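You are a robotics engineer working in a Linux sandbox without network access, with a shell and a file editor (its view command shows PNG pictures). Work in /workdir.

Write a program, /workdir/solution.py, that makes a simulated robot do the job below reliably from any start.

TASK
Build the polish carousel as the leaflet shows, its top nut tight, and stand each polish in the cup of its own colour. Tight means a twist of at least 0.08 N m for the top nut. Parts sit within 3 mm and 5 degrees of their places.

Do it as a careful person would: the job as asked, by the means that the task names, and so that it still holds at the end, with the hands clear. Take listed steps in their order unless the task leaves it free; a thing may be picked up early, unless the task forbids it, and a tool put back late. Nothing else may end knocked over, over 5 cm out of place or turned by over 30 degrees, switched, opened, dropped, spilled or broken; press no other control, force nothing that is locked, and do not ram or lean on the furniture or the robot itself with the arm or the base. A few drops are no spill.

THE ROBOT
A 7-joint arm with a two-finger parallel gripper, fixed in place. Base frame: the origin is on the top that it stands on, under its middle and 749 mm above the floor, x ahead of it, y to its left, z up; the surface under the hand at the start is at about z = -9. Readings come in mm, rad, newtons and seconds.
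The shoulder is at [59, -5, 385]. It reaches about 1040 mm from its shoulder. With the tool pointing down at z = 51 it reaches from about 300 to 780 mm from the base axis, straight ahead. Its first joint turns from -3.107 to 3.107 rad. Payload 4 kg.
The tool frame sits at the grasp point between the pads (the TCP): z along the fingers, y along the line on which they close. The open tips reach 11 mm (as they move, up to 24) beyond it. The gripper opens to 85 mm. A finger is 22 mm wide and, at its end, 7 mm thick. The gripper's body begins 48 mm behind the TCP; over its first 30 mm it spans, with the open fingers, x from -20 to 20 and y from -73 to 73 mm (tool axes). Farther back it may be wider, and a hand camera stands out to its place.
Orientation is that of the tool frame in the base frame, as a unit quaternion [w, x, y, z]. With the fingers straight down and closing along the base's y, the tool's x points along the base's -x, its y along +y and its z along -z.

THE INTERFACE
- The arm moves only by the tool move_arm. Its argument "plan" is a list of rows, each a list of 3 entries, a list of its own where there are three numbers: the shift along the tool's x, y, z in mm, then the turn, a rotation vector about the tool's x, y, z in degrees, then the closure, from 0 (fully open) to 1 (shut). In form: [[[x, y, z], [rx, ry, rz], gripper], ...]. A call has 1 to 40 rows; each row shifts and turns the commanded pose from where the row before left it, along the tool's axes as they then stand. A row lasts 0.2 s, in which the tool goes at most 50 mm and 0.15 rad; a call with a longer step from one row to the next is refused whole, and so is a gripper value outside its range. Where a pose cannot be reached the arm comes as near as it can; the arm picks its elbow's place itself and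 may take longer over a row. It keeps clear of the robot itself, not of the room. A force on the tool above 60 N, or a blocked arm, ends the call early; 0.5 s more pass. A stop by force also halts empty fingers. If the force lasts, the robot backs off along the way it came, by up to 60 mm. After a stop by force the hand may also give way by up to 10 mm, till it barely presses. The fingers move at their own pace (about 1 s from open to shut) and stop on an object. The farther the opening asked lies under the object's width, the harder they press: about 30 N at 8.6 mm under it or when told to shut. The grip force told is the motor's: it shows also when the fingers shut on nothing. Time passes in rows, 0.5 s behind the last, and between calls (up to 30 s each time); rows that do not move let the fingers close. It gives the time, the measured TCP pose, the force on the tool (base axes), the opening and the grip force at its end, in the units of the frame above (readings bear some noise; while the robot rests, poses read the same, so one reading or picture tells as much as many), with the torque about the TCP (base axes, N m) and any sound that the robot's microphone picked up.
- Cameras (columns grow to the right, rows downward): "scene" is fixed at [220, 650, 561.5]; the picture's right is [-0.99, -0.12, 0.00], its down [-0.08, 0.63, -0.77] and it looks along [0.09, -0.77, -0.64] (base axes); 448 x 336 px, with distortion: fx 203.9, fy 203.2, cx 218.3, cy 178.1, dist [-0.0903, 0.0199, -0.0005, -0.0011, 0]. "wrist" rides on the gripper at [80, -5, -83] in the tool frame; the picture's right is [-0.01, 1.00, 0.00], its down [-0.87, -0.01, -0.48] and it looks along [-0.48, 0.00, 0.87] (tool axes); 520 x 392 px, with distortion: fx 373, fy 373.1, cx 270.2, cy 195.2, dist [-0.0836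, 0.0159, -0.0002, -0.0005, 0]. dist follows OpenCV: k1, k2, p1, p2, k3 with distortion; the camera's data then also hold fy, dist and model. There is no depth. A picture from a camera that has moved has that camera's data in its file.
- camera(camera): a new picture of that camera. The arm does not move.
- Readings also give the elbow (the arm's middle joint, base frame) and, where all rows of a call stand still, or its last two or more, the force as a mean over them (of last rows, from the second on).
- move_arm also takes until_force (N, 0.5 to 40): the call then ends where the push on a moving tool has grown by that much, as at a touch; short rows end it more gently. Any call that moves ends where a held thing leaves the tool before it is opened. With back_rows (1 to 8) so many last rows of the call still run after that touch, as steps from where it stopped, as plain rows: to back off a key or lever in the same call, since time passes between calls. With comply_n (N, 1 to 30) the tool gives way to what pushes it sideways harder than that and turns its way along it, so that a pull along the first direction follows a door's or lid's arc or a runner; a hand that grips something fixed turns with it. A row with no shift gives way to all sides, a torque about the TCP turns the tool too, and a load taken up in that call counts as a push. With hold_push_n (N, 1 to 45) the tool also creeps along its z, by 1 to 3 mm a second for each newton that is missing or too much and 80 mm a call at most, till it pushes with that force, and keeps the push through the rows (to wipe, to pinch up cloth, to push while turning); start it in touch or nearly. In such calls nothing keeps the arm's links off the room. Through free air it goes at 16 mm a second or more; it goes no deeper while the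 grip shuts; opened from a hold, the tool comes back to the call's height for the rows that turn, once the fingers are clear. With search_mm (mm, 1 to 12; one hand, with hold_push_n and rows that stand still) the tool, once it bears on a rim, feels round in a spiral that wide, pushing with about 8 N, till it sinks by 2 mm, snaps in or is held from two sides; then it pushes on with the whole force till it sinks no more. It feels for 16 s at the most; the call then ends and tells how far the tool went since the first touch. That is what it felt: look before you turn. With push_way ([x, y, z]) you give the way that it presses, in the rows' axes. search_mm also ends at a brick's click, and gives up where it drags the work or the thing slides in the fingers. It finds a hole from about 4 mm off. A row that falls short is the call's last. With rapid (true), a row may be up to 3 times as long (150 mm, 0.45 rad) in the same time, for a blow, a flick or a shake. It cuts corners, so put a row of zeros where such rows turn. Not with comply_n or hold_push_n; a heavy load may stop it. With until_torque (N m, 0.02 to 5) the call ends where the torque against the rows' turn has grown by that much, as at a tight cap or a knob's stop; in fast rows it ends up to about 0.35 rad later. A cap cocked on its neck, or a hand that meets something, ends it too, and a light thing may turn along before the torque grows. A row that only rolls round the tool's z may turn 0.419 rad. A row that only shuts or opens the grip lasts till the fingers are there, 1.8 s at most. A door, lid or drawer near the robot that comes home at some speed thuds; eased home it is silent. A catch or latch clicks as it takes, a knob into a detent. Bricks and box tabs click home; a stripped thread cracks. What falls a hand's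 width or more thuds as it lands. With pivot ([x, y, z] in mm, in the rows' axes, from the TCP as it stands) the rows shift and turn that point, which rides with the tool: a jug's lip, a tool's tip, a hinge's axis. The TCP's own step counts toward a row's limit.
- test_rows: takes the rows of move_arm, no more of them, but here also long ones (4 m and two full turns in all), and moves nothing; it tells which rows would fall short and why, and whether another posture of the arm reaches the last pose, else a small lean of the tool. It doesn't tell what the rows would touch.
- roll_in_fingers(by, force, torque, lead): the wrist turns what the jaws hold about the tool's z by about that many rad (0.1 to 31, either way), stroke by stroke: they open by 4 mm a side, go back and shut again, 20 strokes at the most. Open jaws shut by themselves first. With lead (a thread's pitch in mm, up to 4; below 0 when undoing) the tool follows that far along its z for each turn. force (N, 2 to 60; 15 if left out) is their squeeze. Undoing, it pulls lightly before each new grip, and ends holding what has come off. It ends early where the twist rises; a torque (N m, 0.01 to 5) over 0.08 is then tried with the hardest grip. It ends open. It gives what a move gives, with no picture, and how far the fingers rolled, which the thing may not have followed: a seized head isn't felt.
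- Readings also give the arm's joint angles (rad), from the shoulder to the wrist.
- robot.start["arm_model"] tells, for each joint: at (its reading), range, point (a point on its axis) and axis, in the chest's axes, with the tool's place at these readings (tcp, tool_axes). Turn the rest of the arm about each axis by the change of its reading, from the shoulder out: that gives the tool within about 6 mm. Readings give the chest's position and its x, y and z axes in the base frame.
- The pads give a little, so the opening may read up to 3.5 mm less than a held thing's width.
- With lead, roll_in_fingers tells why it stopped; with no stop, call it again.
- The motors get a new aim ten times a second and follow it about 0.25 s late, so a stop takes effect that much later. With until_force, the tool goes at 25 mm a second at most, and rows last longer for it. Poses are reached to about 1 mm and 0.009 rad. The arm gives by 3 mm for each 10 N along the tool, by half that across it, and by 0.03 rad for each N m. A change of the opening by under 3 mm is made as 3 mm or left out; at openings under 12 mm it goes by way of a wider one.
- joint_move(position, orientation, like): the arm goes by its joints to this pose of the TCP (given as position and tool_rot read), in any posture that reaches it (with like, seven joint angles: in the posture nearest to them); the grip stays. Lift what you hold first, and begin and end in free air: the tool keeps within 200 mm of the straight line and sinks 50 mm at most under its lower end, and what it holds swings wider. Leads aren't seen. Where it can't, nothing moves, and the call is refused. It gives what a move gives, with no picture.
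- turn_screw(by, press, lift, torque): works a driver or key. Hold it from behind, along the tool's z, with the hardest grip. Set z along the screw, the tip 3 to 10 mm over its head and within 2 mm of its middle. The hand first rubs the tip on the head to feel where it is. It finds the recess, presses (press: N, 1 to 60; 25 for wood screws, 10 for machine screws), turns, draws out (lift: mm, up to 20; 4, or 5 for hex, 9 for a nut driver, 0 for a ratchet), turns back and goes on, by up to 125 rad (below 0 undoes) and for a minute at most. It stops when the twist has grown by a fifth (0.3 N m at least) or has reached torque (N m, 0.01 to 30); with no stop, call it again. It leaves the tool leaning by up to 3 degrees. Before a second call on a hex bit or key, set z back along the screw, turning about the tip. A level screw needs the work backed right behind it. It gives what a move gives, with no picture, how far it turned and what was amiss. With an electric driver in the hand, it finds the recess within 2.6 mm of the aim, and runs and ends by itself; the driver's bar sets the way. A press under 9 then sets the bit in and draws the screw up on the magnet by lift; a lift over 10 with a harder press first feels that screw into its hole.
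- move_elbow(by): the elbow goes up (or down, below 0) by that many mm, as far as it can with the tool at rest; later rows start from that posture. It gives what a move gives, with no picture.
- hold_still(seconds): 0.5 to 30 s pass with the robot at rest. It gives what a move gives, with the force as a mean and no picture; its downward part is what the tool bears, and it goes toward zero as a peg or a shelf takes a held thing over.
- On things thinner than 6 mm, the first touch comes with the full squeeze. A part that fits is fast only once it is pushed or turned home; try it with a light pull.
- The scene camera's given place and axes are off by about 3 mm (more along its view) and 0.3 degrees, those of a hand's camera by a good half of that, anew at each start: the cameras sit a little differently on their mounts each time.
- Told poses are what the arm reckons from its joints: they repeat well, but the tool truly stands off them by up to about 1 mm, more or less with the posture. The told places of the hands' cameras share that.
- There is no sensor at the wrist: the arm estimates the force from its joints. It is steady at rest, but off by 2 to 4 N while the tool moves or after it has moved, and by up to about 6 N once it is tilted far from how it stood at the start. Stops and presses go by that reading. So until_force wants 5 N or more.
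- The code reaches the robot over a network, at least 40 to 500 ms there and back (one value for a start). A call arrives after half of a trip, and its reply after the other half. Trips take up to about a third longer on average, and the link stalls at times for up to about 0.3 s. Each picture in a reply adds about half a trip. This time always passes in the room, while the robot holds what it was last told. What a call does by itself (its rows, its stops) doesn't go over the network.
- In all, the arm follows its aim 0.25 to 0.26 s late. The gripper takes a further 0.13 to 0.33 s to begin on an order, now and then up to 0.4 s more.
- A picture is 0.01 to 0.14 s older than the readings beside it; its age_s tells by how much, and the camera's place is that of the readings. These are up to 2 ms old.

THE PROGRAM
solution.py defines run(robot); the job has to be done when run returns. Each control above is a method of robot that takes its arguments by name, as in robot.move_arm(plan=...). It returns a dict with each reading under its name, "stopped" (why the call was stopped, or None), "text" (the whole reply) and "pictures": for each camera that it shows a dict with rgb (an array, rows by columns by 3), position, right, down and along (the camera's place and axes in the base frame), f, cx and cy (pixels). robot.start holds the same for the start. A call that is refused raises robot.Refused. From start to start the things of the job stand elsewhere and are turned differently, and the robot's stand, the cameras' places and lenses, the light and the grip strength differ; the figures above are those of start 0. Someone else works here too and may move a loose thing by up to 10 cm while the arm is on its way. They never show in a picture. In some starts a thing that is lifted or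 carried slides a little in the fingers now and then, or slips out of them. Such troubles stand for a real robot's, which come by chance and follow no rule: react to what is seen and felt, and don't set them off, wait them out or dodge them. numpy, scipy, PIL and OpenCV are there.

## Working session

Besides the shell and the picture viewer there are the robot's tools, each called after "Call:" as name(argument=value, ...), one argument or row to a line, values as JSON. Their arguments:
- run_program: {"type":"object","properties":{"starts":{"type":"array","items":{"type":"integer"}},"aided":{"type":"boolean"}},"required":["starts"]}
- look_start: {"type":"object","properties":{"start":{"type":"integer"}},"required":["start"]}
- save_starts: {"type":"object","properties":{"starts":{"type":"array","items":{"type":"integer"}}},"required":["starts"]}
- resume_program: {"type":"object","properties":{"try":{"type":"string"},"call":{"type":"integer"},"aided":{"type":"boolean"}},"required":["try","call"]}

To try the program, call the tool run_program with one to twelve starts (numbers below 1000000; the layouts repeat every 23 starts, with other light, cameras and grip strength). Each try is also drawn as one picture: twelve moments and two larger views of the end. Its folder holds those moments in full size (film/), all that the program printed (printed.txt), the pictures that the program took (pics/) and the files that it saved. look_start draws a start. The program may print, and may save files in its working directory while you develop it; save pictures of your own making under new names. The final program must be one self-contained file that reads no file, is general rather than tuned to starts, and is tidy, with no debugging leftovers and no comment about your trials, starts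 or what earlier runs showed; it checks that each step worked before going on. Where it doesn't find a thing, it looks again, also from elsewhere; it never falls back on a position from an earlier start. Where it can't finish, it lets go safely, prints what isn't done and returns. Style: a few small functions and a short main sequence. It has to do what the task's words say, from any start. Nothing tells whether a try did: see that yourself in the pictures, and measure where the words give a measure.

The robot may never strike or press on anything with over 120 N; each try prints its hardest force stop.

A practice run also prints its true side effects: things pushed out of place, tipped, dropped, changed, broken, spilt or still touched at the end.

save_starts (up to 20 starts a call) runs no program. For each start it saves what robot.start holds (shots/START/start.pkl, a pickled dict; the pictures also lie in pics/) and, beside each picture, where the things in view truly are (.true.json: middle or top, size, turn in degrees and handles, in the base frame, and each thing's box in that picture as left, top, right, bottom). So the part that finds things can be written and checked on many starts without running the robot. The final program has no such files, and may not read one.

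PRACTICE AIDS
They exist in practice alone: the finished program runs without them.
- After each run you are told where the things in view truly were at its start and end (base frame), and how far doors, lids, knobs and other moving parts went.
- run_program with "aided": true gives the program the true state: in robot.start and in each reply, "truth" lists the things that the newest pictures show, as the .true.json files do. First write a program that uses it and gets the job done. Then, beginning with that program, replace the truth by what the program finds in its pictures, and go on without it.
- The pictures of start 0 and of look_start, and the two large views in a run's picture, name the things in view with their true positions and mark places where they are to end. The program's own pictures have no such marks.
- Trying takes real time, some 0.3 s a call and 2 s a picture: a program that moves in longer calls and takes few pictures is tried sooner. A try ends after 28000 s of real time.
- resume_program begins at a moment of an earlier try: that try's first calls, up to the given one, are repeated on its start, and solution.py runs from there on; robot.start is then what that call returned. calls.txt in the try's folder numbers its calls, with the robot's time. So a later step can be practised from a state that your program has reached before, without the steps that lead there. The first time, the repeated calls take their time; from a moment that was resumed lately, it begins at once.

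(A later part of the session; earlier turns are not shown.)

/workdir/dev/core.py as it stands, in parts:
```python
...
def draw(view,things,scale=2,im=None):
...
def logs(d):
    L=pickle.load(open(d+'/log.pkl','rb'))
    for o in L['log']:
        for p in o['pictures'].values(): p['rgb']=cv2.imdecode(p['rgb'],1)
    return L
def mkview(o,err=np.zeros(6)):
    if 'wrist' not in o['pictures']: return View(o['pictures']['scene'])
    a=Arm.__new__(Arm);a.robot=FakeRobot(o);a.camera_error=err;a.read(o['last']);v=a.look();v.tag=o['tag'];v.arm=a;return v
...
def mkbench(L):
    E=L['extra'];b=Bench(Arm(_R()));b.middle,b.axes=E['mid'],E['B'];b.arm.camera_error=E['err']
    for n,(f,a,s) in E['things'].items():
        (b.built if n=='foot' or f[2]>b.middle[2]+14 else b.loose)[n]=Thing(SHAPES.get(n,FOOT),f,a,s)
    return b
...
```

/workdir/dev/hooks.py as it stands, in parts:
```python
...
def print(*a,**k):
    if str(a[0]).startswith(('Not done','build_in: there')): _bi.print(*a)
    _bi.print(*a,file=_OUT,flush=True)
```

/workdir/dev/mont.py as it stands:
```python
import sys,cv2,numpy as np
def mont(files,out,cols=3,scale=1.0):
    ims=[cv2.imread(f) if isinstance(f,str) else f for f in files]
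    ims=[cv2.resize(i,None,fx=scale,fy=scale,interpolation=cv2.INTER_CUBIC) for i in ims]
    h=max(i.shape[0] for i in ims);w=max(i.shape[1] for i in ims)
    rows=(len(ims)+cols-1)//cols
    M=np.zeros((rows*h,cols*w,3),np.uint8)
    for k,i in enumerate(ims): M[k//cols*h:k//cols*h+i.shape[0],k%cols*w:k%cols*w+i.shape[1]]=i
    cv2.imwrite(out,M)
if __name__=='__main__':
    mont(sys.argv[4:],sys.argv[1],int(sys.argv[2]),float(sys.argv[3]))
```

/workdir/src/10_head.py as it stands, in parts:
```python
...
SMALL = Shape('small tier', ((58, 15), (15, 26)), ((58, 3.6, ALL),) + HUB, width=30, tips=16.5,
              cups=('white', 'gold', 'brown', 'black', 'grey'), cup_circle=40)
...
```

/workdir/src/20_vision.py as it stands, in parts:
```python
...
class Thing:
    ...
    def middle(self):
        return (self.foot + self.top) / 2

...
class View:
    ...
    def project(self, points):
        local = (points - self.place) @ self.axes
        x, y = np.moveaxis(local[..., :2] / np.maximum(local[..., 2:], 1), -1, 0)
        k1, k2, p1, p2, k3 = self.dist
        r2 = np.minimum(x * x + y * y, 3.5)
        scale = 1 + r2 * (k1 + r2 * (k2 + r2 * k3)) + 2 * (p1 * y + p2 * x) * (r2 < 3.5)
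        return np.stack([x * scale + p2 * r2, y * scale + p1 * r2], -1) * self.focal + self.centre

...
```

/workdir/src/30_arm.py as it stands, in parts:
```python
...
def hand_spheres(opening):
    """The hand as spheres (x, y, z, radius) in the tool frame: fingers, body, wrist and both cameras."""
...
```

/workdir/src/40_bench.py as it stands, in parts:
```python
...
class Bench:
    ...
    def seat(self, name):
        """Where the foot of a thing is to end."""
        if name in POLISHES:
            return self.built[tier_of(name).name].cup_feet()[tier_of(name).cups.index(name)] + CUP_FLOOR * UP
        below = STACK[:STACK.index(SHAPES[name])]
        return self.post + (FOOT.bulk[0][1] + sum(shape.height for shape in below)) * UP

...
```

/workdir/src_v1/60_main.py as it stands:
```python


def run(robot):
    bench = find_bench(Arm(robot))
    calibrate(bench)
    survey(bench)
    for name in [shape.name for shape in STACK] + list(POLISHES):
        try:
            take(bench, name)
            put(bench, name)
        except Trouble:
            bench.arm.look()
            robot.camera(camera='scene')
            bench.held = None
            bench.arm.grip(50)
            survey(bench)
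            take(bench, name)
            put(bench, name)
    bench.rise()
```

```bash
cd /workdir && cat src/60_main.py; cat mk.sh; cat dev/x0.py dev/x1.py; ls dev runs | head -100
```

```text
def put_aside(bench, name):
    """Stands a thing on a spare place; a fallen one that no single grasp can stand up is first laid there."""
    thing, place = bench.loose[name], bench.spare_place(SHAPES[name])
    upright = upright_ends(bench, thing.shape, place)
    if thing.upturned or thing.lies and not choose_grasp(bench, name, thing, upright):
        level = [lying(thing.shape, place, yaw) for yaw in YAWS[::6]]
        level = [end for end in level if choose_grasp(bench, name, end, upright)] or level
        if take(bench, name, level):
            bench.loose[name] = set_down(bench, level)
    if not take(bench, name, upright):
        raise Trouble('there is no room to take it')
    bench.loose[name] = set_down(bench, upright)


def fetch(bench, name):
    """Takes a loose thing to its seat, by way of a spare place if no grasp suits both ends."""
    ends = upright_ends(bench, SHAPES[name], bench.seat(name))
    if not take(bench, name, ends):
        put_aside(bench, name)
        if not take(bench, name, ends):
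            raise Trouble('there is no way to its seat')
    carry_over(bench, name)
    lower(bench, name)
    if name == NUT.name:
        bench.arm.screw(3)
    release(bench)


def stand_up(bench, names):
    """If none of these things stands ready, stands up one that has fallen over."""
    for _ in range(2):
        if not bench.loose.keys().isdisjoint(names) or not (fallen := find_fallen(bench, SHAPES[names[0]])):
            return
        bench.loose[names[0]] = fallen
        put_aside(bench, names[0])
        del bench.loose[names[0]]
        survey(bench)


def next_of(bench, names):
    """Which of these things comes next; another one, if troubles repeat."""
    if not bench.views or bench.loose.keys().isdisjoint(names):
        inspect(bench)
        survey(bench)
    if lacking := bench.lacking(names):
        stand_up(bench, lacking)
    choice = [name for name in names if name in bench.loose] or lacking or names
    return choice[bench.troubles // 2 % len(choice)]


def build_in(bench, names):
    """Brings the next of these things to its seat, makes it fast and checks that it sits there."""
    name = next_of(bench, names)
    shape, was_loose = SHAPES[name], name in bench.loose
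    if was_loose:
        fetch(bench, name)
    if shape is NUT:
        tighten(bench)
        inspect(bench)
    elif shape is BEARING or shape in STACK and not was_loose:
        push_home(bench, shape)
        inspect(bench)
    confirm(bench, name)


def attempt(step, bench, *arguments):
    """Tries a step a few times; after a trouble it lets go and looks at everything anew."""
    for bench.troubles in range(len(SIDES)):
        try:
            step(bench, *arguments)
            return True
        except Trouble as trouble:
            print(f'{step.__name__}: {trouble}')
            bench.views = []
            with suppress(Trouble):
                let_go(bench)
    return False


def fill(bench):
    """Stands the polishes in their cups; tells whether a last look finds them all there."""
    placed = all(attempt(build_in, bench, POLISHES) for _ in bench.lacking(POLISHES) if bench.lacking(POLISHES))
    return placed and attempt(inspect, bench) and not bench.lacking(POLISHES)


def run(robot):
    bench = Bench(Arm(robot))
    ready = attempt(find_bench, bench) and attempt(calibrate, bench)
    if ready and all(attempt(build_in, bench, [shape.name]) for shape in STACK) and not fill(bench):
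        fill(bench)
    attempt(let_go, bench)
    lacking = bench.lacking(SHAPES)
    print(f'Not done: {", ".join(lacking)}.' if lacking else 'The carousel is built, tight and filled.')
cd /workdir; cat src/*.py dev/hooks.py dev/wrap.py "$@" > solution.py; (cd tmp; python -c "exec(open('../solution.py').read())")
_DROPS={'top nut','grey','blue'}
_rise=Bench.rise;_DROP=set(_DROPS) if '_DROPS' in globals() else {'bearing','large tier','sleeve','small tier','top nut','gold','red','teal'}
def _rise2(self):
    tag=(globals().get('_TAG') or '').split(' ',1);arm=self.arm
    if tag[0]=='carry_over' and tag[1] in _DROP:
        _DROP.discard(tag[1]);rng=np.random.default_rng(int(abs(arm.place[0])*10))
        tilt=.45 if tag[1] in POLISHES else .7 if tag[1] in('sleeve','top nut') else .05
        arm.go(arm.aim[0]+(80 if tag[1] in POLISHES else 35)*UP);p,a=arm.aim
        if tag[1] in POLISHES: arm.go(p-30*UP)
        if tag[1]=='top nut':
            q=self.middle+self.axes@[-200,0,0];a=tool_axes(self.front+1.2);p=q+150*UP;self.travel(p,a);b=tool_axes(self.front+1.2,1.15);arm.go(p,b);arm.go(q+50*UP,b);arm.grip(45);arm.go(p,b);arm.go(p,a);raise Trouble('DROP')
        arm.go(arm.aim[0],a@turned([0,tilt*rng.choice([-1,1]),0]));arm.grip(self.held.shape.opening);arm.go(p+30*UP,a)
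        raise Trouble('DROP')
    _rise(self)
Bench.rise=_rise2
dev:
bundle.py
collect.py
core.py
ed.py
geo.py
hooks.py
lib0.py
mont.py
show.py
t_b.py
t_c.py
t_conf.py
t_feas.py
t_l2.py
t_l3.py
t_l4.py
t_l5.py
t_l6.py
t_lying.py
t_n.py
t_pos.py
t_s2.py
t_slide.py
t_spun.py
t_survey.py
t_swing.py
wrap.py
x0.py
x1.py
zoom.py

runs:
002_start1
004_start22
005_start22
006_start13
006_start2
007_start0
007_start16
007_start19
007_start21
007_start5
007_start7
008_start101
008_start103
008_start104
009_start104
010_start104
011_start104
012_start104
013_start104
014_start105
014_start106
014_start107
014_start108
014_start109
014_start110
015_start105
015_start106
015_start107
015_start108
015_start109
015_start110
016_start110
017_start107
018_start105
018_start106
018_start107
018_start108
018_start109
018_start110
019_start105
020_start105
021_start110
022_start110
023_start105
023_start110
024_start105
025_start111
025_start112
025_start113
025_start114
025_start115
025_start116
025_start117
025_start118
026_start112
026_start115
027_start103
027_start104
028_start107
028_start110
028_start112
029_start107
029_start110
```

```bash
cd /workdir && cat dev/hooks.py dev/wrap.py dev/show.py dev/core.py dev/ed.py; ls runs/029_start107 runs/029_start107/pics | head -30; cat runs/029_start107/printed.txt | tail -40
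```

```text
import pickle as _pk, time as _tm
_LOG=[];_NOTES=[]
class _Spy:
    def __init__(s,r): s.r=r; s.start=r.start; s.n=0; s.truth={}; s.note(r.start)
    def note(s,o):
        for t in o.get('truth',[]) or []:
            p=s.truth.get(t['name']);s.truth[t['name']]=t
            if p and (np.abs(np.array(p['centre'])-t['centre']).max()>2 or abs(p.get('tilt',0)-t.get('tilt',0))>2): print('      TRUE',t['name'].split(' display')[0],t['centre'],'d',round(np.linalg.norm(np.array(p['centre'])-t['centre'])),'tilt',t.get('tilt',0))
    def __getattr__(s,name):
        f=getattr(s.r,name)
        if name=='Refused': return f
        def g(**k):
            try: o=f(**k)
            except s.r.Refused as e:
                print('  REFUSED',name,k if 'plan' not in k else '',e); raise
            s.n+=1
            if name=='camera':
                s.note(o); o2=dict(o); o2['n']=s.n; o2['last']=s.__dict__.get('last',s.start); o2['tag']=globals().get('_TAG'); _LOG.append(o2); print(f'  #{s.n} pic {len(_LOG)-1}',k['camera'])
                tag=(o2['tag'] or '').split(' ',1)
                if tag[0] in('take','carry_over') and 'truth' in o:
                    t=[t for t in o['truth'] if t['name']==_tn(tag[-1])];a=_ST['arm']
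                    loc=(np.array(t[0]['centre'])-a.place)@a.axes if t else None
                    if tag[0]=='take': s.__dict__['loc']=loc
                    elif t and s.__dict__.get('loc') is not None:
                        d=loc-s.loc;print('      INHAND',d.round(1),t[0].get('tilt',0))
                        if np.hypot(d[0],d[2])>2 or t[0].get('tilt',0)>2: _NOTES.append(f'#{s.n} slid {tag[1]} {d.round(1)} tilt {t[0].get("tilt",0)}')
            else:
                s.__dict__['last']={a:b for a,b in o.items() if a!='truth'}; s.__dict__['_has']=1
                std=('stopped','text','clock','position','tool_rot','wrist_force','mean force','moment','opening','gripper_force','joint angles','elbow',"joints allow a turn about the tool's z of",'chest position','chest axes','truth','pictures')
                ex={a:b for a,b in o.items() if a not in std and not a.startswith('stopped in')}
                if 'heard' in o: _NOTES.append(f'#{s.n} {_TAG} heard {o["heard"]}')
                if 'search_mm' in k: _NOTES.append(f'#{s.n} {_TAG} spiral')
                kk={a:(len(b) if a=='plan' else np.round(b,2).tolist()) for a,b in k.items() if a not in('orientation','position')}
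                print(f'  #{s.n} {name} {kk} t={o.get("clock")} p={o.get("position")} F={o.get("wrist_force")} Mz={o.get("moment",[0,0,0])[2]} w={o.get("opening")}',(o['stopped'] or '').replace("; the commanded pose now lies on the row's line, as far along as the tool got",'').replace('the force on the tool changed by as much as was asked','TOUCH'),ex or '')
            return o
        return g
    def __hasattr__(s,n): return n in s.__dict__
def _dump(spy,extra=None):
    for o in _LOG:
        for p in o['pictures'].values(): p['rgb']=cv2.imencode('.png',p['rgb'])[1]
    _pk.dump(dict(log=_LOG,truth=spy.truth,extra=extra),open('log.pkl','wb'))
import builtins as _bi
_OUT=open('trace.txt','w')
def print(*a,**k):
    if str(a[0]).startswith(('Not done','build_in: there')): _bi.print(*a)
    _bi.print(*a,file=_OUT,flush=True)
import traceback as _tb
_fit,_refit=fit,refit;_IN=[0];_ST={}
_al={'bearing':'bronze bearing','sleeve':'spacer sleeve'}
def _tn(n): return _al.get(n,n+' display polish' if n in PAINT else n)
def _show(k,views,a,b,fr):
    arm=_ST['arm'];d=b.foot-a.foot
    print(f'    {k} {a.shape.name} {"U" if fr==UPRIGHT else "S"} s={b.score:.2f} at={b.foot.round(1).tolist()} dtool={(d@arm.axes).round(1).tolist()} rot={np.degrees(Rotation.from_matrix(b.axes@a.axes.T).as_rotvec()@arm.axes).round(1).tolist()} local={((b.foot-arm.place)@arm.axes).round(1).tolist()}')
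def _quiet(f):
    def g(*a,**k):
        _IN[0]+=1
        try: return f(*a,**k)
        finally: _IN[0]-=1
    return g
def fit(views,thing,freedom=STANDING,*a,**k):
    r=_fit(views,thing,freedom,*a,**k)
    if not _IN[0]: _show('fit',views,thing,r,freedom); _LOG[-1].setdefault('fits',[]).append((r.shape.name,r.foot,r.axes,r.score))
    return r
def refit(views,thing,freedom=STANDING,*a,**k):
    r=_quiet(_refit)(views,thing,freedom,*a,**k)
    if not _IN[0]: _show('refit',views,thing,r,freedom); _LOG[-1].setdefault('fits',[]).append((r.shape.name,r.foot,r.axes,r.score))
    return r
search=_quiet(search)
def _step(f):
    def g(bench,*a,**k):
        global _TAG
        old=globals().get('_TAG');_TAG=' '.join([f.__name__]+[x for x in a if isinstance(x,str)]);print('==',_TAG);_ST['bench']=bench
        try: return f(bench,*a,**k)
        except Trouble as e:
            print('TROUBLE',e)
            if not getattr(e,'told',0): _bi.print(f'#{_ST["spy"].n} {_TAG}: {str(e)[:90]}');e.told=1
            raise
        finally: _TAG=old
    return g
for _n in ('find_bench','calibrate','survey','take','carry_over','lower','release','push_home','confirm','let_go','tighten','find_fallen','inspect','set_down'):
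    if _n in globals(): globals()[_n]=_step(globals()[_n])
_Arm=Arm
def Arm(r):
    _ST['arm']=_Arm(r);return _ST['arm']
_run=run
def run(robot):
    spy=_ST['spy']=_Spy(robot)
    try: _run(spy)
    except Trouble: pass
    except Exception: _bi.print(_tb.format_exc()[-300:]);print(_tb.format_exc())
    finally:
        b=_ST.get('bench')
        for m in _NOTES[:6]: _bi.print(m)
        _dump(spy,b and dict(err=b.arm.camera_error,mid=b.middle,B=b.axes,things={n:(t.foot,t.axes,t.score) for n,t in {**b.loose,**b.built}.items()}))
import sys;sys.path.insert(0,'/workdir/dev')
from core import *
L=logs(sys.argv[1]);ix=[int(a) for a in sys.argv[4:]];sc=float(sys.argv[3])
SH={s.name:s for s in STACK+(FOOT,BOTTLE,CUP)}
ims=[]
for i in ix:
    o=L['log'][i];v=mkview(o,L['extra']['err']);v.free[:]=1
    im=draw(v,[Thing(SH[n],f,a) for n,f,a,_ in o.get('fits',[]) if n in SH],sc);cv2.putText(im,f"{i} {o['tag']}",(5,15),0,.5,(0,255,255));ims.append(im)
mont(ims,'/workdir/tmp/a.png',int(sys.argv[2]),1)
import glob
for _f in sorted(glob.glob('/workdir/src/*.py')): exec(compile(open(_f).read(),_f,'exec'))
import json,pickle,time
from geo import load
from mont import mont
def draw(view,things,scale=2,im=None):
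    if im is None:
        im=view.rgb[:,:,::-1].astype(np.uint8).copy(); im[view.free==0,2]=90
        im=cv2.resize(im,None,fx=scale,fy=scale,interpolation=cv2.INTER_CUBIC)
    for t in things:
        pcs=[outline(t.shape,t.foot,t.axes[:,2],view,2)]
        if t.shape.cups: pcs.append(outline(CUP,t.cup_feet(),t.axes[:,2],view,3))
        for _,px,_,l in pcs:
            for p in px[l>0]:
                if abs(p).max()<2000: cv2.circle(im,tuple(np.rint(((p+.5)*scale-.5)*16).astype(int).tolist()),10,(0,255,0),-1,cv2.LINE_AA,4)
    return im
class FakeRobot:
    def __init__(s,o): s.o=o
    def camera(s,camera): return s.o
def logs(d):
    L=pickle.load(open(d+'/log.pkl','rb'))
    for o in L['log']:
        for p in o['pictures'].values(): p['rgb']=cv2.imdecode(p['rgb'],1)
    return L
def mkview(o,err=np.zeros(6)):
    if 'wrist' not in o['pictures']: return View(o['pictures']['scene'])
    a=Arm.__new__(Arm);a.robot=FakeRobot(o);a.camera_error=err;a.read(o['last']);v=a.look();v.tag=o['tag'];v.arm=a;return v
def shape_of(n):
    for k,s in (('polish',BOTTLE),('bearing',BEARING),('sleeve',SLEEVE),('large',LARGE),('small',SMALL),('nut',NUT),('foot',FOOT)):
        if k in n: return s
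def true_things(T):
    return {n:Thing(shape_of(n),np.r_[t['centre'][:2],t['foot_top_z'][0]],turned(np.radians(t['yaw']-90)*UP)) for n,t in T.items() if shape_of(n)}
class _R:
    def __init__(s,n=0): s.start=pickle.load(open(f'/workdir/shots/{n}/start.pkl','rb'))
def mkbench(L):
    E=L['extra'];b=Bench(Arm(_R()));b.middle,b.axes=E['mid'],E['B'];b.arm.camera_error=E['err']
    for n,(f,a,s) in E['things'].items():
        (b.built if n=='foot' or f[2]>b.middle[2]+14 else b.loose)[n]=Thing(SHAPES.get(n,FOOT),f,a,s)
    return b
np.set_printoptions(precision=2,suppress=True,linewidth=200)
def sub(f,*pairs):
    s=open(f).read()
    for a,b in zip(pairs[::2],pairs[1::2]):
        assert a in s,(f,a)
        s=s.replace(a,b)
    open(f,'w').write(s)
runs/029_start107:
calls.txt
film
film.png
log.pkl
pics
printed.txt
solution.py
trace.txt

runs/029_start107/pics:
000_scene.json
000_scene.png
000_wrist.json
000_wrist.png
002_scene.json
002_scene.png
007_wrist.json
007_wrist.png
020_wrist.json
020_wrist.png
024_wrist.json
024_wrist.png
029_wrist.json
029_wrist.png
034_wrist.json
034_wrist.png
041_wrist.json
041_wrist.png
045_wrist.json
#160 take sleeve: it is not where it was
#247 carry_over top nut: DROP
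#470 carry_over grey: DROP
#573 carry_over blue: DROP
#978 confirm gold: it is not in its seat
#1049 confirm gold: it is not in its seat
#1120 confirm brown: it is not in its seat
#1191 confirm brown: it is not in its seat
#1262 confirm gold: it is not in its seat
Not done: gold, brown.
```

View /workdir/start0/pics/000_scene.png

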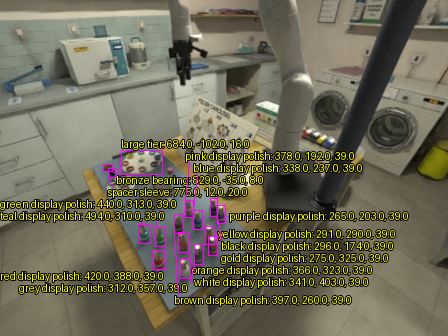

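```bash
cd /workdir && grep -n "#8[2-5][0-9] " runs/029_start107/trace.txt | head -1; awk '/#824 /,/#850 /' runs/029_start107/trace.txt | cut -c1-220; grep -E "^ *8(3[0-9]|4[0-5])\b" runs/029_start107/calls.txt | cut -c1-300
```

```text
1190:  #820 pic 182 wrist
  #824 pic 183 wrist
== take blue
  #825 move_arm {'plan': 1} t=1854.3 p=[441.9, 419.0, 146.1] F=[-1.0, -2.0, 2.7] Mz=0.1 w=30.3  
  #826 move_arm {'plan': 3} t=1856.6 p=[441.5, 419.4, 244.4] F=[-1.5, 0.1, 3.6] Mz=0.08 w=30.3  
  #827 joint_move {'like': [0.93, 0.98, 0.0, 0.84, 0.14, 1.58, 0.49]} t=1859.1 p=[438.1, 434.0, 243.8] F=[-1.9, -1.2, 2.6] Mz=0.03 w=30.3  
  #828 move_arm {'plan': 4} t=1860.8 p=[439.2, 435.5, 93.8] F=[0.3, -2.7, 4.5] Mz=-0.05 w=30.3  
  #829 pic 184 wrist
    refit polish S s=0.42 at=[445.2, 480.3, 21.7] dtool=[0.3, 0.4, -0.1] rot=[0.0, 0.0, 0.1] local=[64.5, 0.3, 55.6]
  #830 move_arm {'plan': 1} t=1862.4 p=[439.8, 435.7, 73.1] F=[0.2, -1.1, 3.0] Mz=-0.07 w=30.3  
  #831 move_arm {'plan': 8, 'until_force': 8} t=1865.6 p=[439.4, 435.2, 38.8] F=[-1.4, -1.6, 3.0] Mz=0.01 w=30.3  
  #832 pic 185 wrist
    refit polish S s=0.43 at=[445.1, 480.2, 21.7] dtool=[-0.1, -0.1, 0.0] rot=[-0.1, -0.0, -0.3] local=[48.4, -0.4, 3.2]
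  #833 move_arm {'plan': 1} t=1868.0 p=[439.3, 435.0, 38.5] F=[-1.5, -1.7, 3.0] Mz=0.02 w=15.5  
== set_down
  #834 move_arm {'plan': 5} t=1870.6 p=[439.7, 434.0, 261.8] F=[-1.1, -0.7, 1.4] Mz=0.02 w=15.5  
  #835 joint_move {'like': [0.1, 0.71, 0.0, 1.34, 0.12, 1.37, 0.38]} t=1873.7 p=[531.1, 9.3, 261.6] F=[-0.8, -1.2, 3.9] Mz=0.11 w=15.5  
  #836 move_arm {'plan': 5} t=1876.3 p=[531.2, 9.3, 60.5] F=[-1.2, -0.2, 1.9] Mz=0.08 w=15.5  
  #837 move_arm {'plan': 9, 'until_force': 8} t=1879.0 p=[531.2, 9.1, 38.3] F=[-2.3, -2.2, 7.1] Mz=0.16 w=15.5  
== release
  #838 move_arm {'plan': 1} t=1880.8 p=[531.3, 9.1, 38.2] F=[-1.7, -2.0, 3.3] Mz=0.16 w=30.3  
  #839 move_arm {'plan': 4} t=1882.5 p=[530.6, 8.9, 91.8] F=[0.1, -2.4, 4.7] Mz=-0.01 w=30.3  
== take blue
  #840 move_arm {'plan': 1} t=1883.8 p=[530.7, 8.9, 92.0] F=[0.5, -2.0, 4.7] Mz=-0.01 w=30.3  
  #841 move_arm {'plan': 4} t=1886.3 p=[530.6, 9.4, 244.8] F=[-0.4, -1.2, 1.3] Mz=0.01 w=30.3  
  #842 joint_move {'like': [-0.12, 0.41, 0.0, 1.99, -0.36, 0.53, -2.21]} t=1894.8 p=[517.7, 1.8, 243.5] F=[-2.4, -2.9, 3.8] Mz=0.21 w=30.3  
  #843 move_arm {'plan': 4} t=1897.2 p=[517.8, 2.1, 94.0] F=[0.0, -1.5, 6.0] Mz=0.07 w=30.3  
      TRUE blue [540.0, 14.0, 21.0] d 442 tilt 90
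      TRUE brown [401.0, 312.0, 125.0] d 25 tilt 72
      TRUE gold [449.0, 341.0, 135.0] d 15 tilt 28
  #844 pic 186 wrist
    refit polish S s=0.51 at=[570.0, 31.6, 21.7] dtool=[0.5, -0.3, -0.1] rot=[0.1, -0.0, 0.3] local=[-35.6, -0.7, 87.0]
  #845 move_arm {'plan': 1} t=1898.8 p=[518.0, 1.9, 74.1] F=[-1.2, -1.4, 1.5] Mz=-0.02 w=30.3  
  #846 move_arm {'plan': 8, 'until_force': 8} t=1901.3 p=[517.9, 2.0, 38.4] F=[-2.1, 0.7, 2.0] Mz=-0.06 w=30.3  
  #847 pic 187 wrist
    refit polish S s=0.52 at=[570.2, 31.9, 21.7] dtool=[-0.2, 0.2, 0.1] rot=[0.1, -0.0, 0.3] local=[-52.4, -0.3, 34.0]
  #848 move_arm {'plan': 1} t=1903.5 p=[517.9, 2.0, 38.7] F=[-1.9, 0.6, 2.1] Mz=-0.05 w=15.5  
== set_down
  #849 move_arm {'plan': 6} t=1905.6 p=[517.2, 1.4, 277.3] F=[-2.4, 0.6, 2.3] Mz=-0.13 w=15.5  
  #850 joint_move {'like': [-0.29, 0.72, 0.0, 1.39, -0.47, 1.37, 2.29]} t=1919.7 p=[543.7, -2.1, 276.9] F=[-3.1, -0.6, 5.3] Mz=-0.28 w=15.5  
830 1862.4 s move_arm
831 1865.6 s move_arm
832 1866.2 s camera
833 1868.0 s move_arm
834 1870.6 s move_arm
835 1873.7 s joint_move
836 1876.3 s move_arm
837 1879.0 s move_arm
838 1880.8 s move_arm
839 1882.5 s move_arm
840 1883.8 s move_arm
841 1886.3 s move_arm
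842 1894.8 s joint_move
843 1897.2 s move_arm
844 1897.5 s camera
845 1898.8 s move_arm
```

```bash
cd /workdir && cat > dev/t_k.py <<'E'
import sys;sys.path.insert(0,'/workdir/dev')
from core import *
L=logs('runs/029_start107');b=mkbench(L)
print('post',b.post,'mid',b.middle)
for i in (183,184,185,186):
    o=L['log'][i];v=mkview(o,L['extra']['err']);a=v.arm
    print(i,o['n'],a.place,'lean',np.degrees(np.arcsin(a.axes[2,0])),'eye',v.place)
    for t in o['truth']:
        if any(k in t['name'] for k in('gold','brown','white','black','grey')): print('   ',t['name'],t['centre'],t.get('tilt'))
o=L['log'][185];a=mkview(o).arm
sp=hand_spheres(30)[-8:]
for s in sp:
    c=a.place+a.axes@s[:3];print(s,c,'from post',np.hypot(*(c-b.post)[:2]),'h',c[2]-b.middle[2])
for n in SMALL.cups: print(n,b.seat(n),b.seat(n)[2]+71)
E
python dev/t_k.py
```

```text
post [444.53 315.9    8.66] mid [441.23 307.57   8.66]
183 824 [442.1 418.9 146.3] lean -0.0914849576907367 eye [416.51 492.28 230.71]
    white display polish [483.0, 322.0, 134.0] 0
    grey display polish [462.0, 280.0, 134.0] 0
    black display polish [416.0, 288.0, 134.0] 0
    brown display polish [407.0, 335.0, 134.0] 0
    gold display polish [450.0, 356.0, 134.0] 0
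184 829 [439.2 435.5  93.8] lean -17.14179835232221 eye [448.27 532.37 150.56]
    white display polish [483.0, 322.0, 134.0] 0
    grey display polish [462.0, 280.0, 134.0] 0
    black display polish [416.0, 288.0, 134.0] 0
    brown display polish [407.0, 335.0, 134.0] 0
    gold display polish [450.0, 356.0, 134.0] 0
185 832 [439.4 435.2  38.8] lean -16.969320032925445 eye [448.97 533.18  96.76]
    white display polish [483.0, 322.0, 134.0] 0
    grey display polish [462.0, 280.0, 134.0] 0
    black display polish [416.0, 288.0, 134.0] 0
    brown display polish [407.0, 335.0, 134.0] 0
    gold display polish [450.0, 356.0, 134.0] 0
186 844 [517.8   2.1  94. ] lean -17.40939646270308 eye [434.09 -51.01 151.07]
    white display polish [483.0, 322.0, 134.0] 0
    grey display polish [462.0, 280.0, 134.0] 0
    black display polish [416.0, 286.0, 134.0] 0
    brown display polish [401.0, 312.0, 125.0] 72
    gold display polish [449.0, 341.0, 135.0] 28
[   0.    0. -115.   42.] [444.58 468.37 148.79] from post 152.46378243978475 h 140.13098821636498
[   0.    0. -170.   50.] [447.06 484.23 201.4 ] from post 168.34514668311462 h 192.73558849014324
[   0.    0. -240.   50.] [450.21 504.42 268.35] from post 188.6002673141263 h 259.6868979294973
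[   0.    0. -310.   65.] [453.37 524.61 335.3 ] from post 208.89010885839502 h 326.6382073688515
[ 84.   0. -93.  30.] [454.52 541.62 103.23] from post 225.93527167267538 h 94.57294223361102
[  55.    0. -125.   22.] [452.19 523.37 142.3 ] from post 207.6052148425439 h 133.6431833383162
[  55.  -25. -170.   28.] [429.46 539.79 185.47] from post 224.3900232751127 h 176.81220642961227
[  55.   25. -170.   28.] [478.98 532.9  185.21] from post 219.71862177994285 h 176.55441524047546
white [482.9  321.33  98.16] 169.16044871971678
gold [449.48 354.42  98.16] 169.16044871971678
brown [407.69 332.86  98.16] 169.16044871971678
black [415.28 286.45  98.16] 169.16044871971678
grey [461.76 279.33  98.16] 169.16044871971678
```

```bash
cd /workdir && python dev/show.py runs/029_start107 2 1.3 182 184 && cp tmp/a.png tmp/b.png; tail -22 runs/029_start110/printed.txt; grep -n "== take\|TROUBLE\|== find_fallen" runs/029_start110/trace.txt | sed -n 1,60p | tr '\n' ';'
```

```text
#206 carry_over top nut: DROP
#438 carry_over grey: DROP
#541 carry_over blue: DROP
#695 take grey: stopped in row 7: the force on the tool changed by as much as was asked; the commanded pos
#838 take blue: stopped in row 8: the force on the tool changed by as much as was asked; the commanded pos
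#884 take blue: stopped in row 7: the force on the tool changed by as much as was asked; the commanded pos
#930 take blue: stopped in row 7: the force on the tool changed by as much as was asked; the commanded pos
#976 take blue: stopped in row 7: the force on the tool changed by as much as was asked; the commanded pos
#1022 take blue: stopped in row 7: the force on the tool changed by as much as was asked; the commanded pos
#1068 take blue: stopped in row 7: the force on the tool changed by as much as was asked; the commanded pos
#1114 take blue: stopped in row 7: the force on the tool changed by as much as was asked; the commanded pos
#1160 take blue: stopped in row 8: the force on the tool changed by as much as was asked; the commanded pos
#1206 take blue: stopped in row 7: the force on the tool changed by as much as was asked; the commanded pos
#1252 take blue: stopped in row 8: the force on the tool changed by as much as was asked; the commanded pos
Not done: blue.
#204 carry_over top nut heard thud
72:== take bearing;161:== take large tier;192:== take sleeve;225:== take small tier;255:== take top nut;277:TROUBLE DROP;321:== find_fallen;329:== take top nut;349:== take top nut;394:== take top nut;455:== take white;487:== take gold;520:== take brown;553:== take black;589:== take grey;607:TROUBLE DROP;654:== take red;686:== take pink;719:== take purple;752:== take blue;770:TROUBLE DROP;821:== take teal;853:== take green;886:== take yellow;919:== take orange;1001:== find_fallen;1009:== take grey;1018:TROUBLE stopped in row 7: the force on the tool changed by as much as was asked; the commanded pose now lies on the row's line, as far along as the tool got;1069:== find_fallen;1077:== take grey;1125:== take grey;1206:== find_fallen;1214:== take blue;1223:TROUBLE stopped in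 row 8: the force on the tool changed by as much as was asked; the commanded pose now lies on the row's line, as far along as the tool got;1274:== find_fallen;1282:== take blue;1291:TROUBLE stopped in row 7: the force on the tool changed by as much as was asked; the commanded pose now lies on the row's line, as far along as the tool got;1342:== find_fallen;1350:== take blue;1359:TROUBLE stopped in row 7: the force on the tool changed by as much as was asked; the commanded pose now lies on the row's line, as far along as the tool got;1410:== find_fallen;1418:== take blue;1427:TROUBLE stopped in row 7: the force on the tool changed by as much as was asked; the commanded pose now lies on the row's line, as far along as the tool got;1478:== find_fallen;1486:== take blue;1495:TROUBLE stopped in row 7: the force on the tool changed by as much as was asked; the commanded pose now lies on the row's line, as far along as the tool got;1546:== find_fallen;1554:== take blue;1563:TROUBLE stopped in row 7: the force on the tool changed by as much as was asked; the commanded pose now lies on the row's line, as far along as the tool got;1614:== find_fallen;1622:== take blue;1631:TROUBLE stopped in row 7: the force on the tool changed by as much as was asked; the commanded pose now lies on the row's line, as far along as the tool got;1682:== find_fallen;1690:== take blue;1699:TROUBLE stopped in row 8: the force on the tool changed by as much as was asked; the commanded pose now lies on the row's line, as far along as the tool got;1750:== find_fallen;1758:== take blue;1767:TROUBLE stopped in row 7: the force on the tool changed by as much as was asked; the commanded pose now lies on the row's line, as far along as the tool got;1818:== find_fallen;1826:== take blue;
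```

View /workdir/tmp/b.png

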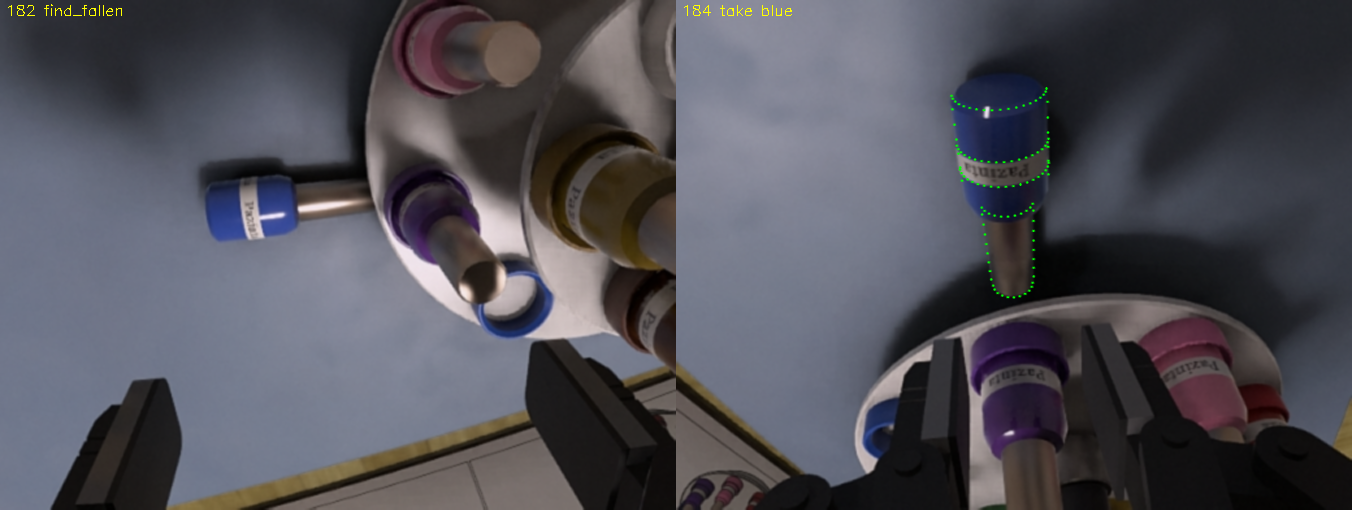

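```bash
cd /workdir && sed -n 1001,1018p runs/029_start110/trace.txt | cut -c1-200; sed -n 1206,1223p runs/029_start110/trace.txt | cut -c1-200
```

```text
== find_fallen
  #682 joint_move {'like': [1.2, 0.49, 0.0, 1.79, -0.0, 0.86, -1.04]} t=1532.7 p=[216.3, 406.2, 243.1] F=[2.8, 1.0, -0.2] Mz=0.15 w=85.0  
  #683 move_arm {'plan': 3} t=1534.2 p=[215.5, 406.5, 147.3] F=[2.8, -0.1, -2.3] Mz=-0.04 w=85.0  
  #684 pic 145 wrist
  #685 move_arm {'plan': 3} t=1536.9 p=[215.9, 407.7, 241.9] F=[2.2, -0.7, -1.5] Mz=0.01 w=85.0  
  #686 joint_move {'like': [1.11, 0.5, 0.0, 1.77, -0.0, 0.87, 1.05]} t=1543.9 p=[254.8, 397.6, 242.1] F=[0.6, 0.8, -0.5] Mz=0.12 w=85.0  
  #687 move_arm {'plan': 3} t=1545.5 p=[255.3, 397.7, 147.3] F=[1.6, 1.9, -1.2] Mz=0.01 w=85.0  
  #688 pic 146 wrist
== take grey
  #689 move_arm {'plan': 1} t=1551.5 p=[255.3, 397.6, 147.6] F=[1.5, 1.9, -1.4] Mz=0.0 w=30.4  
  #690 move_arm {'plan': 3} t=1552.9 p=[255.7, 398.1, 243.9] F=[3.5, -0.7, -1.3] Mz=-0.03 w=30.4  
  #691 joint_move {'like': [1.26, 0.87, 0.0, 1.14, 0.12, 1.56, 0.24]} t=1556.4 p=[238.7, 442.7, 242.3] F=[1.6, -1.6, -0.1] Mz=-0.09 w=30.4  
  #692 move_arm {'plan': 4} t=1558.1 p=[238.4, 442.1, 91.4] F=[0.6, 0.0, -0.8] Mz=0.05 w=30.4  
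  #693 pic 147 wrist
    refit polish S s=0.54 at=[235.4, 380.9, 20.3] dtool=[1.5, -0.7, -0.7] rot=[0.1, 0.0, 0.3] local=[-24.0, -0.4, 90.8]
  #694 move_arm {'plan': 1} t=1559.7 p=[237.9, 444.1, 71.5] F=[0.6, -1.0, -0.2] Mz=0.09 w=30.4  
  #695 move_arm {'plan': 8, 'until_force': 8} t=1562.0 p=[237.6, 444.2, 50.7] F=[1.7, -1.7, 0.7] Mz=0.07 w=30.4 stopped in row 7: TOUCH 
TROUBLE stopped in row 7: the force on the tool changed by as much as was asked; the commanded pose now lies on the row's line, as far along as the tool got
== find_fallen
  #825 joint_move {'like': [1.2, 0.49, 0.0, 1.79, -0.0, 0.86, -1.04]} t=1871.8 p=[216.8, 407.4, 243.3] F=[2.0, 1.4, -2.3] Mz=0.0 w=85.0  
  #826 move_arm {'plan': 3} t=1873.2 p=[217.2, 407.4, 147.5] F=[3.3, -0.5, -1.2] Mz=0.04 w=85.0  
  #827 pic 183 wrist
  #828 move_arm {'plan': 3} t=1875.9 p=[217.8, 407.4, 242.0] F=[0.9, -0.3, -1.2] Mz=0.05 w=85.0  
  #829 joint_move {'like': [1.11, 0.5, 0.0, 1.76, -0.0, 0.88, 1.05]} t=1882.9 p=[256.5, 398.4, 242.2] F=[1.8, -0.8, -1.0] Mz=0.02 w=85.0  
  #830 move_arm {'plan': 3} t=1885.0 p=[256.2, 397.9, 148.4] F=[-0.4, -0.2, -0.6] Mz=-0.08 w=85.0  
  #831 pic 184 wrist
== take blue
  #832 move_arm {'plan': 1} t=1891.1 p=[256.2, 397.8, 148.3] F=[-0.5, -0.3, -0.5] Mz=-0.08 w=30.8  
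  #833 move_arm {'plan': 3} t=1893.3 p=[256.9, 397.5, 243.3] F=[1.6, -0.2, -1.4] Mz=0.04 w=30.8  
  #834 joint_move {'like': [1.25, 0.88, 0.0, 1.13, 0.1, 1.58, 0.21]} t=1896.7 p=[241.7, 442.5, 242.0] F=[2.7, -0.3, -0.7] Mz=-0.15 w=30.8  
  #835 move_arm {'plan': 4} t=1899.2 p=[241.6, 443.9, 93.0] F=[1.3, -2.5, -2.7] Mz=0.01 w=30.8  
  #836 pic 185 wrist
    refit polish S s=0.51 at=[235.3, 380.8, 20.3] dtool=[1.0, -0.1, -0.5] rot=[-1.3, 0.0, -2.7] local=[-25.9, -0.4, 93.0]
  #837 move_arm {'plan': 1} t=1900.9 p=[241.1, 445.1, 72.8] F=[2.0, 0.6, 0.3] Mz=0.03 w=30.8  
  #838 move_arm {'plan': 8, 'until_force': 8} t=1903.3 p=[241.1, 444.8, 50.7] F=[1.7, -1.9, 1.1] Mz=0.04 w=30.8 stopped in row 8: TOUCH 
TROUBLE stopped in row 8: the force on the tool changed by as much as was asked; the commanded pose now lies on the row's line, as far along as the tool got
```

```bash
cd /workdir && cat > dev/t_h.py <<'E'
import sys;sys.path.insert(0,'/workdir/dev')
from core import *
ims=[]
for run,ix in (('runs/029_start110',(183,184,185)),('runs/029_start110',(7,)),('runs/029_start107',(7,12))):
    L=logs(run);b=mkbench(L)
    for i in ix:
        o=L['log'][i];v=mkview(o,L['extra']['err']);v.free[:]=1;im=draw(v,[],1.3)
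        for sx in(-1,1):
          for x in (340,360,380,400):
            for y in range(-80,81,20):
                p=v.project(b.middle+b.axes@[sx*x,y,0])
                if abs(p).max()<900: cv2.circle(im,tuple(np.rint(p*1.3).astype(int).tolist()),2,(0,255,255) if y else (0,0,255),-1)
        cv2.putText(im,f"{i} {o['tag']}",(5,15),0,.5,(0,255,255));ims.append(im)
    print((b.post-b.middle)@b.axes)
mont(ims,'/workdir/tmp/a.png',3,1)
E
python dev/t_h.py
```

```text
[ 3.82 -0.18  0.  ]
[ 3.82 -0.18  0.  ]
[ 8.05 -3.94  0.  ]
```

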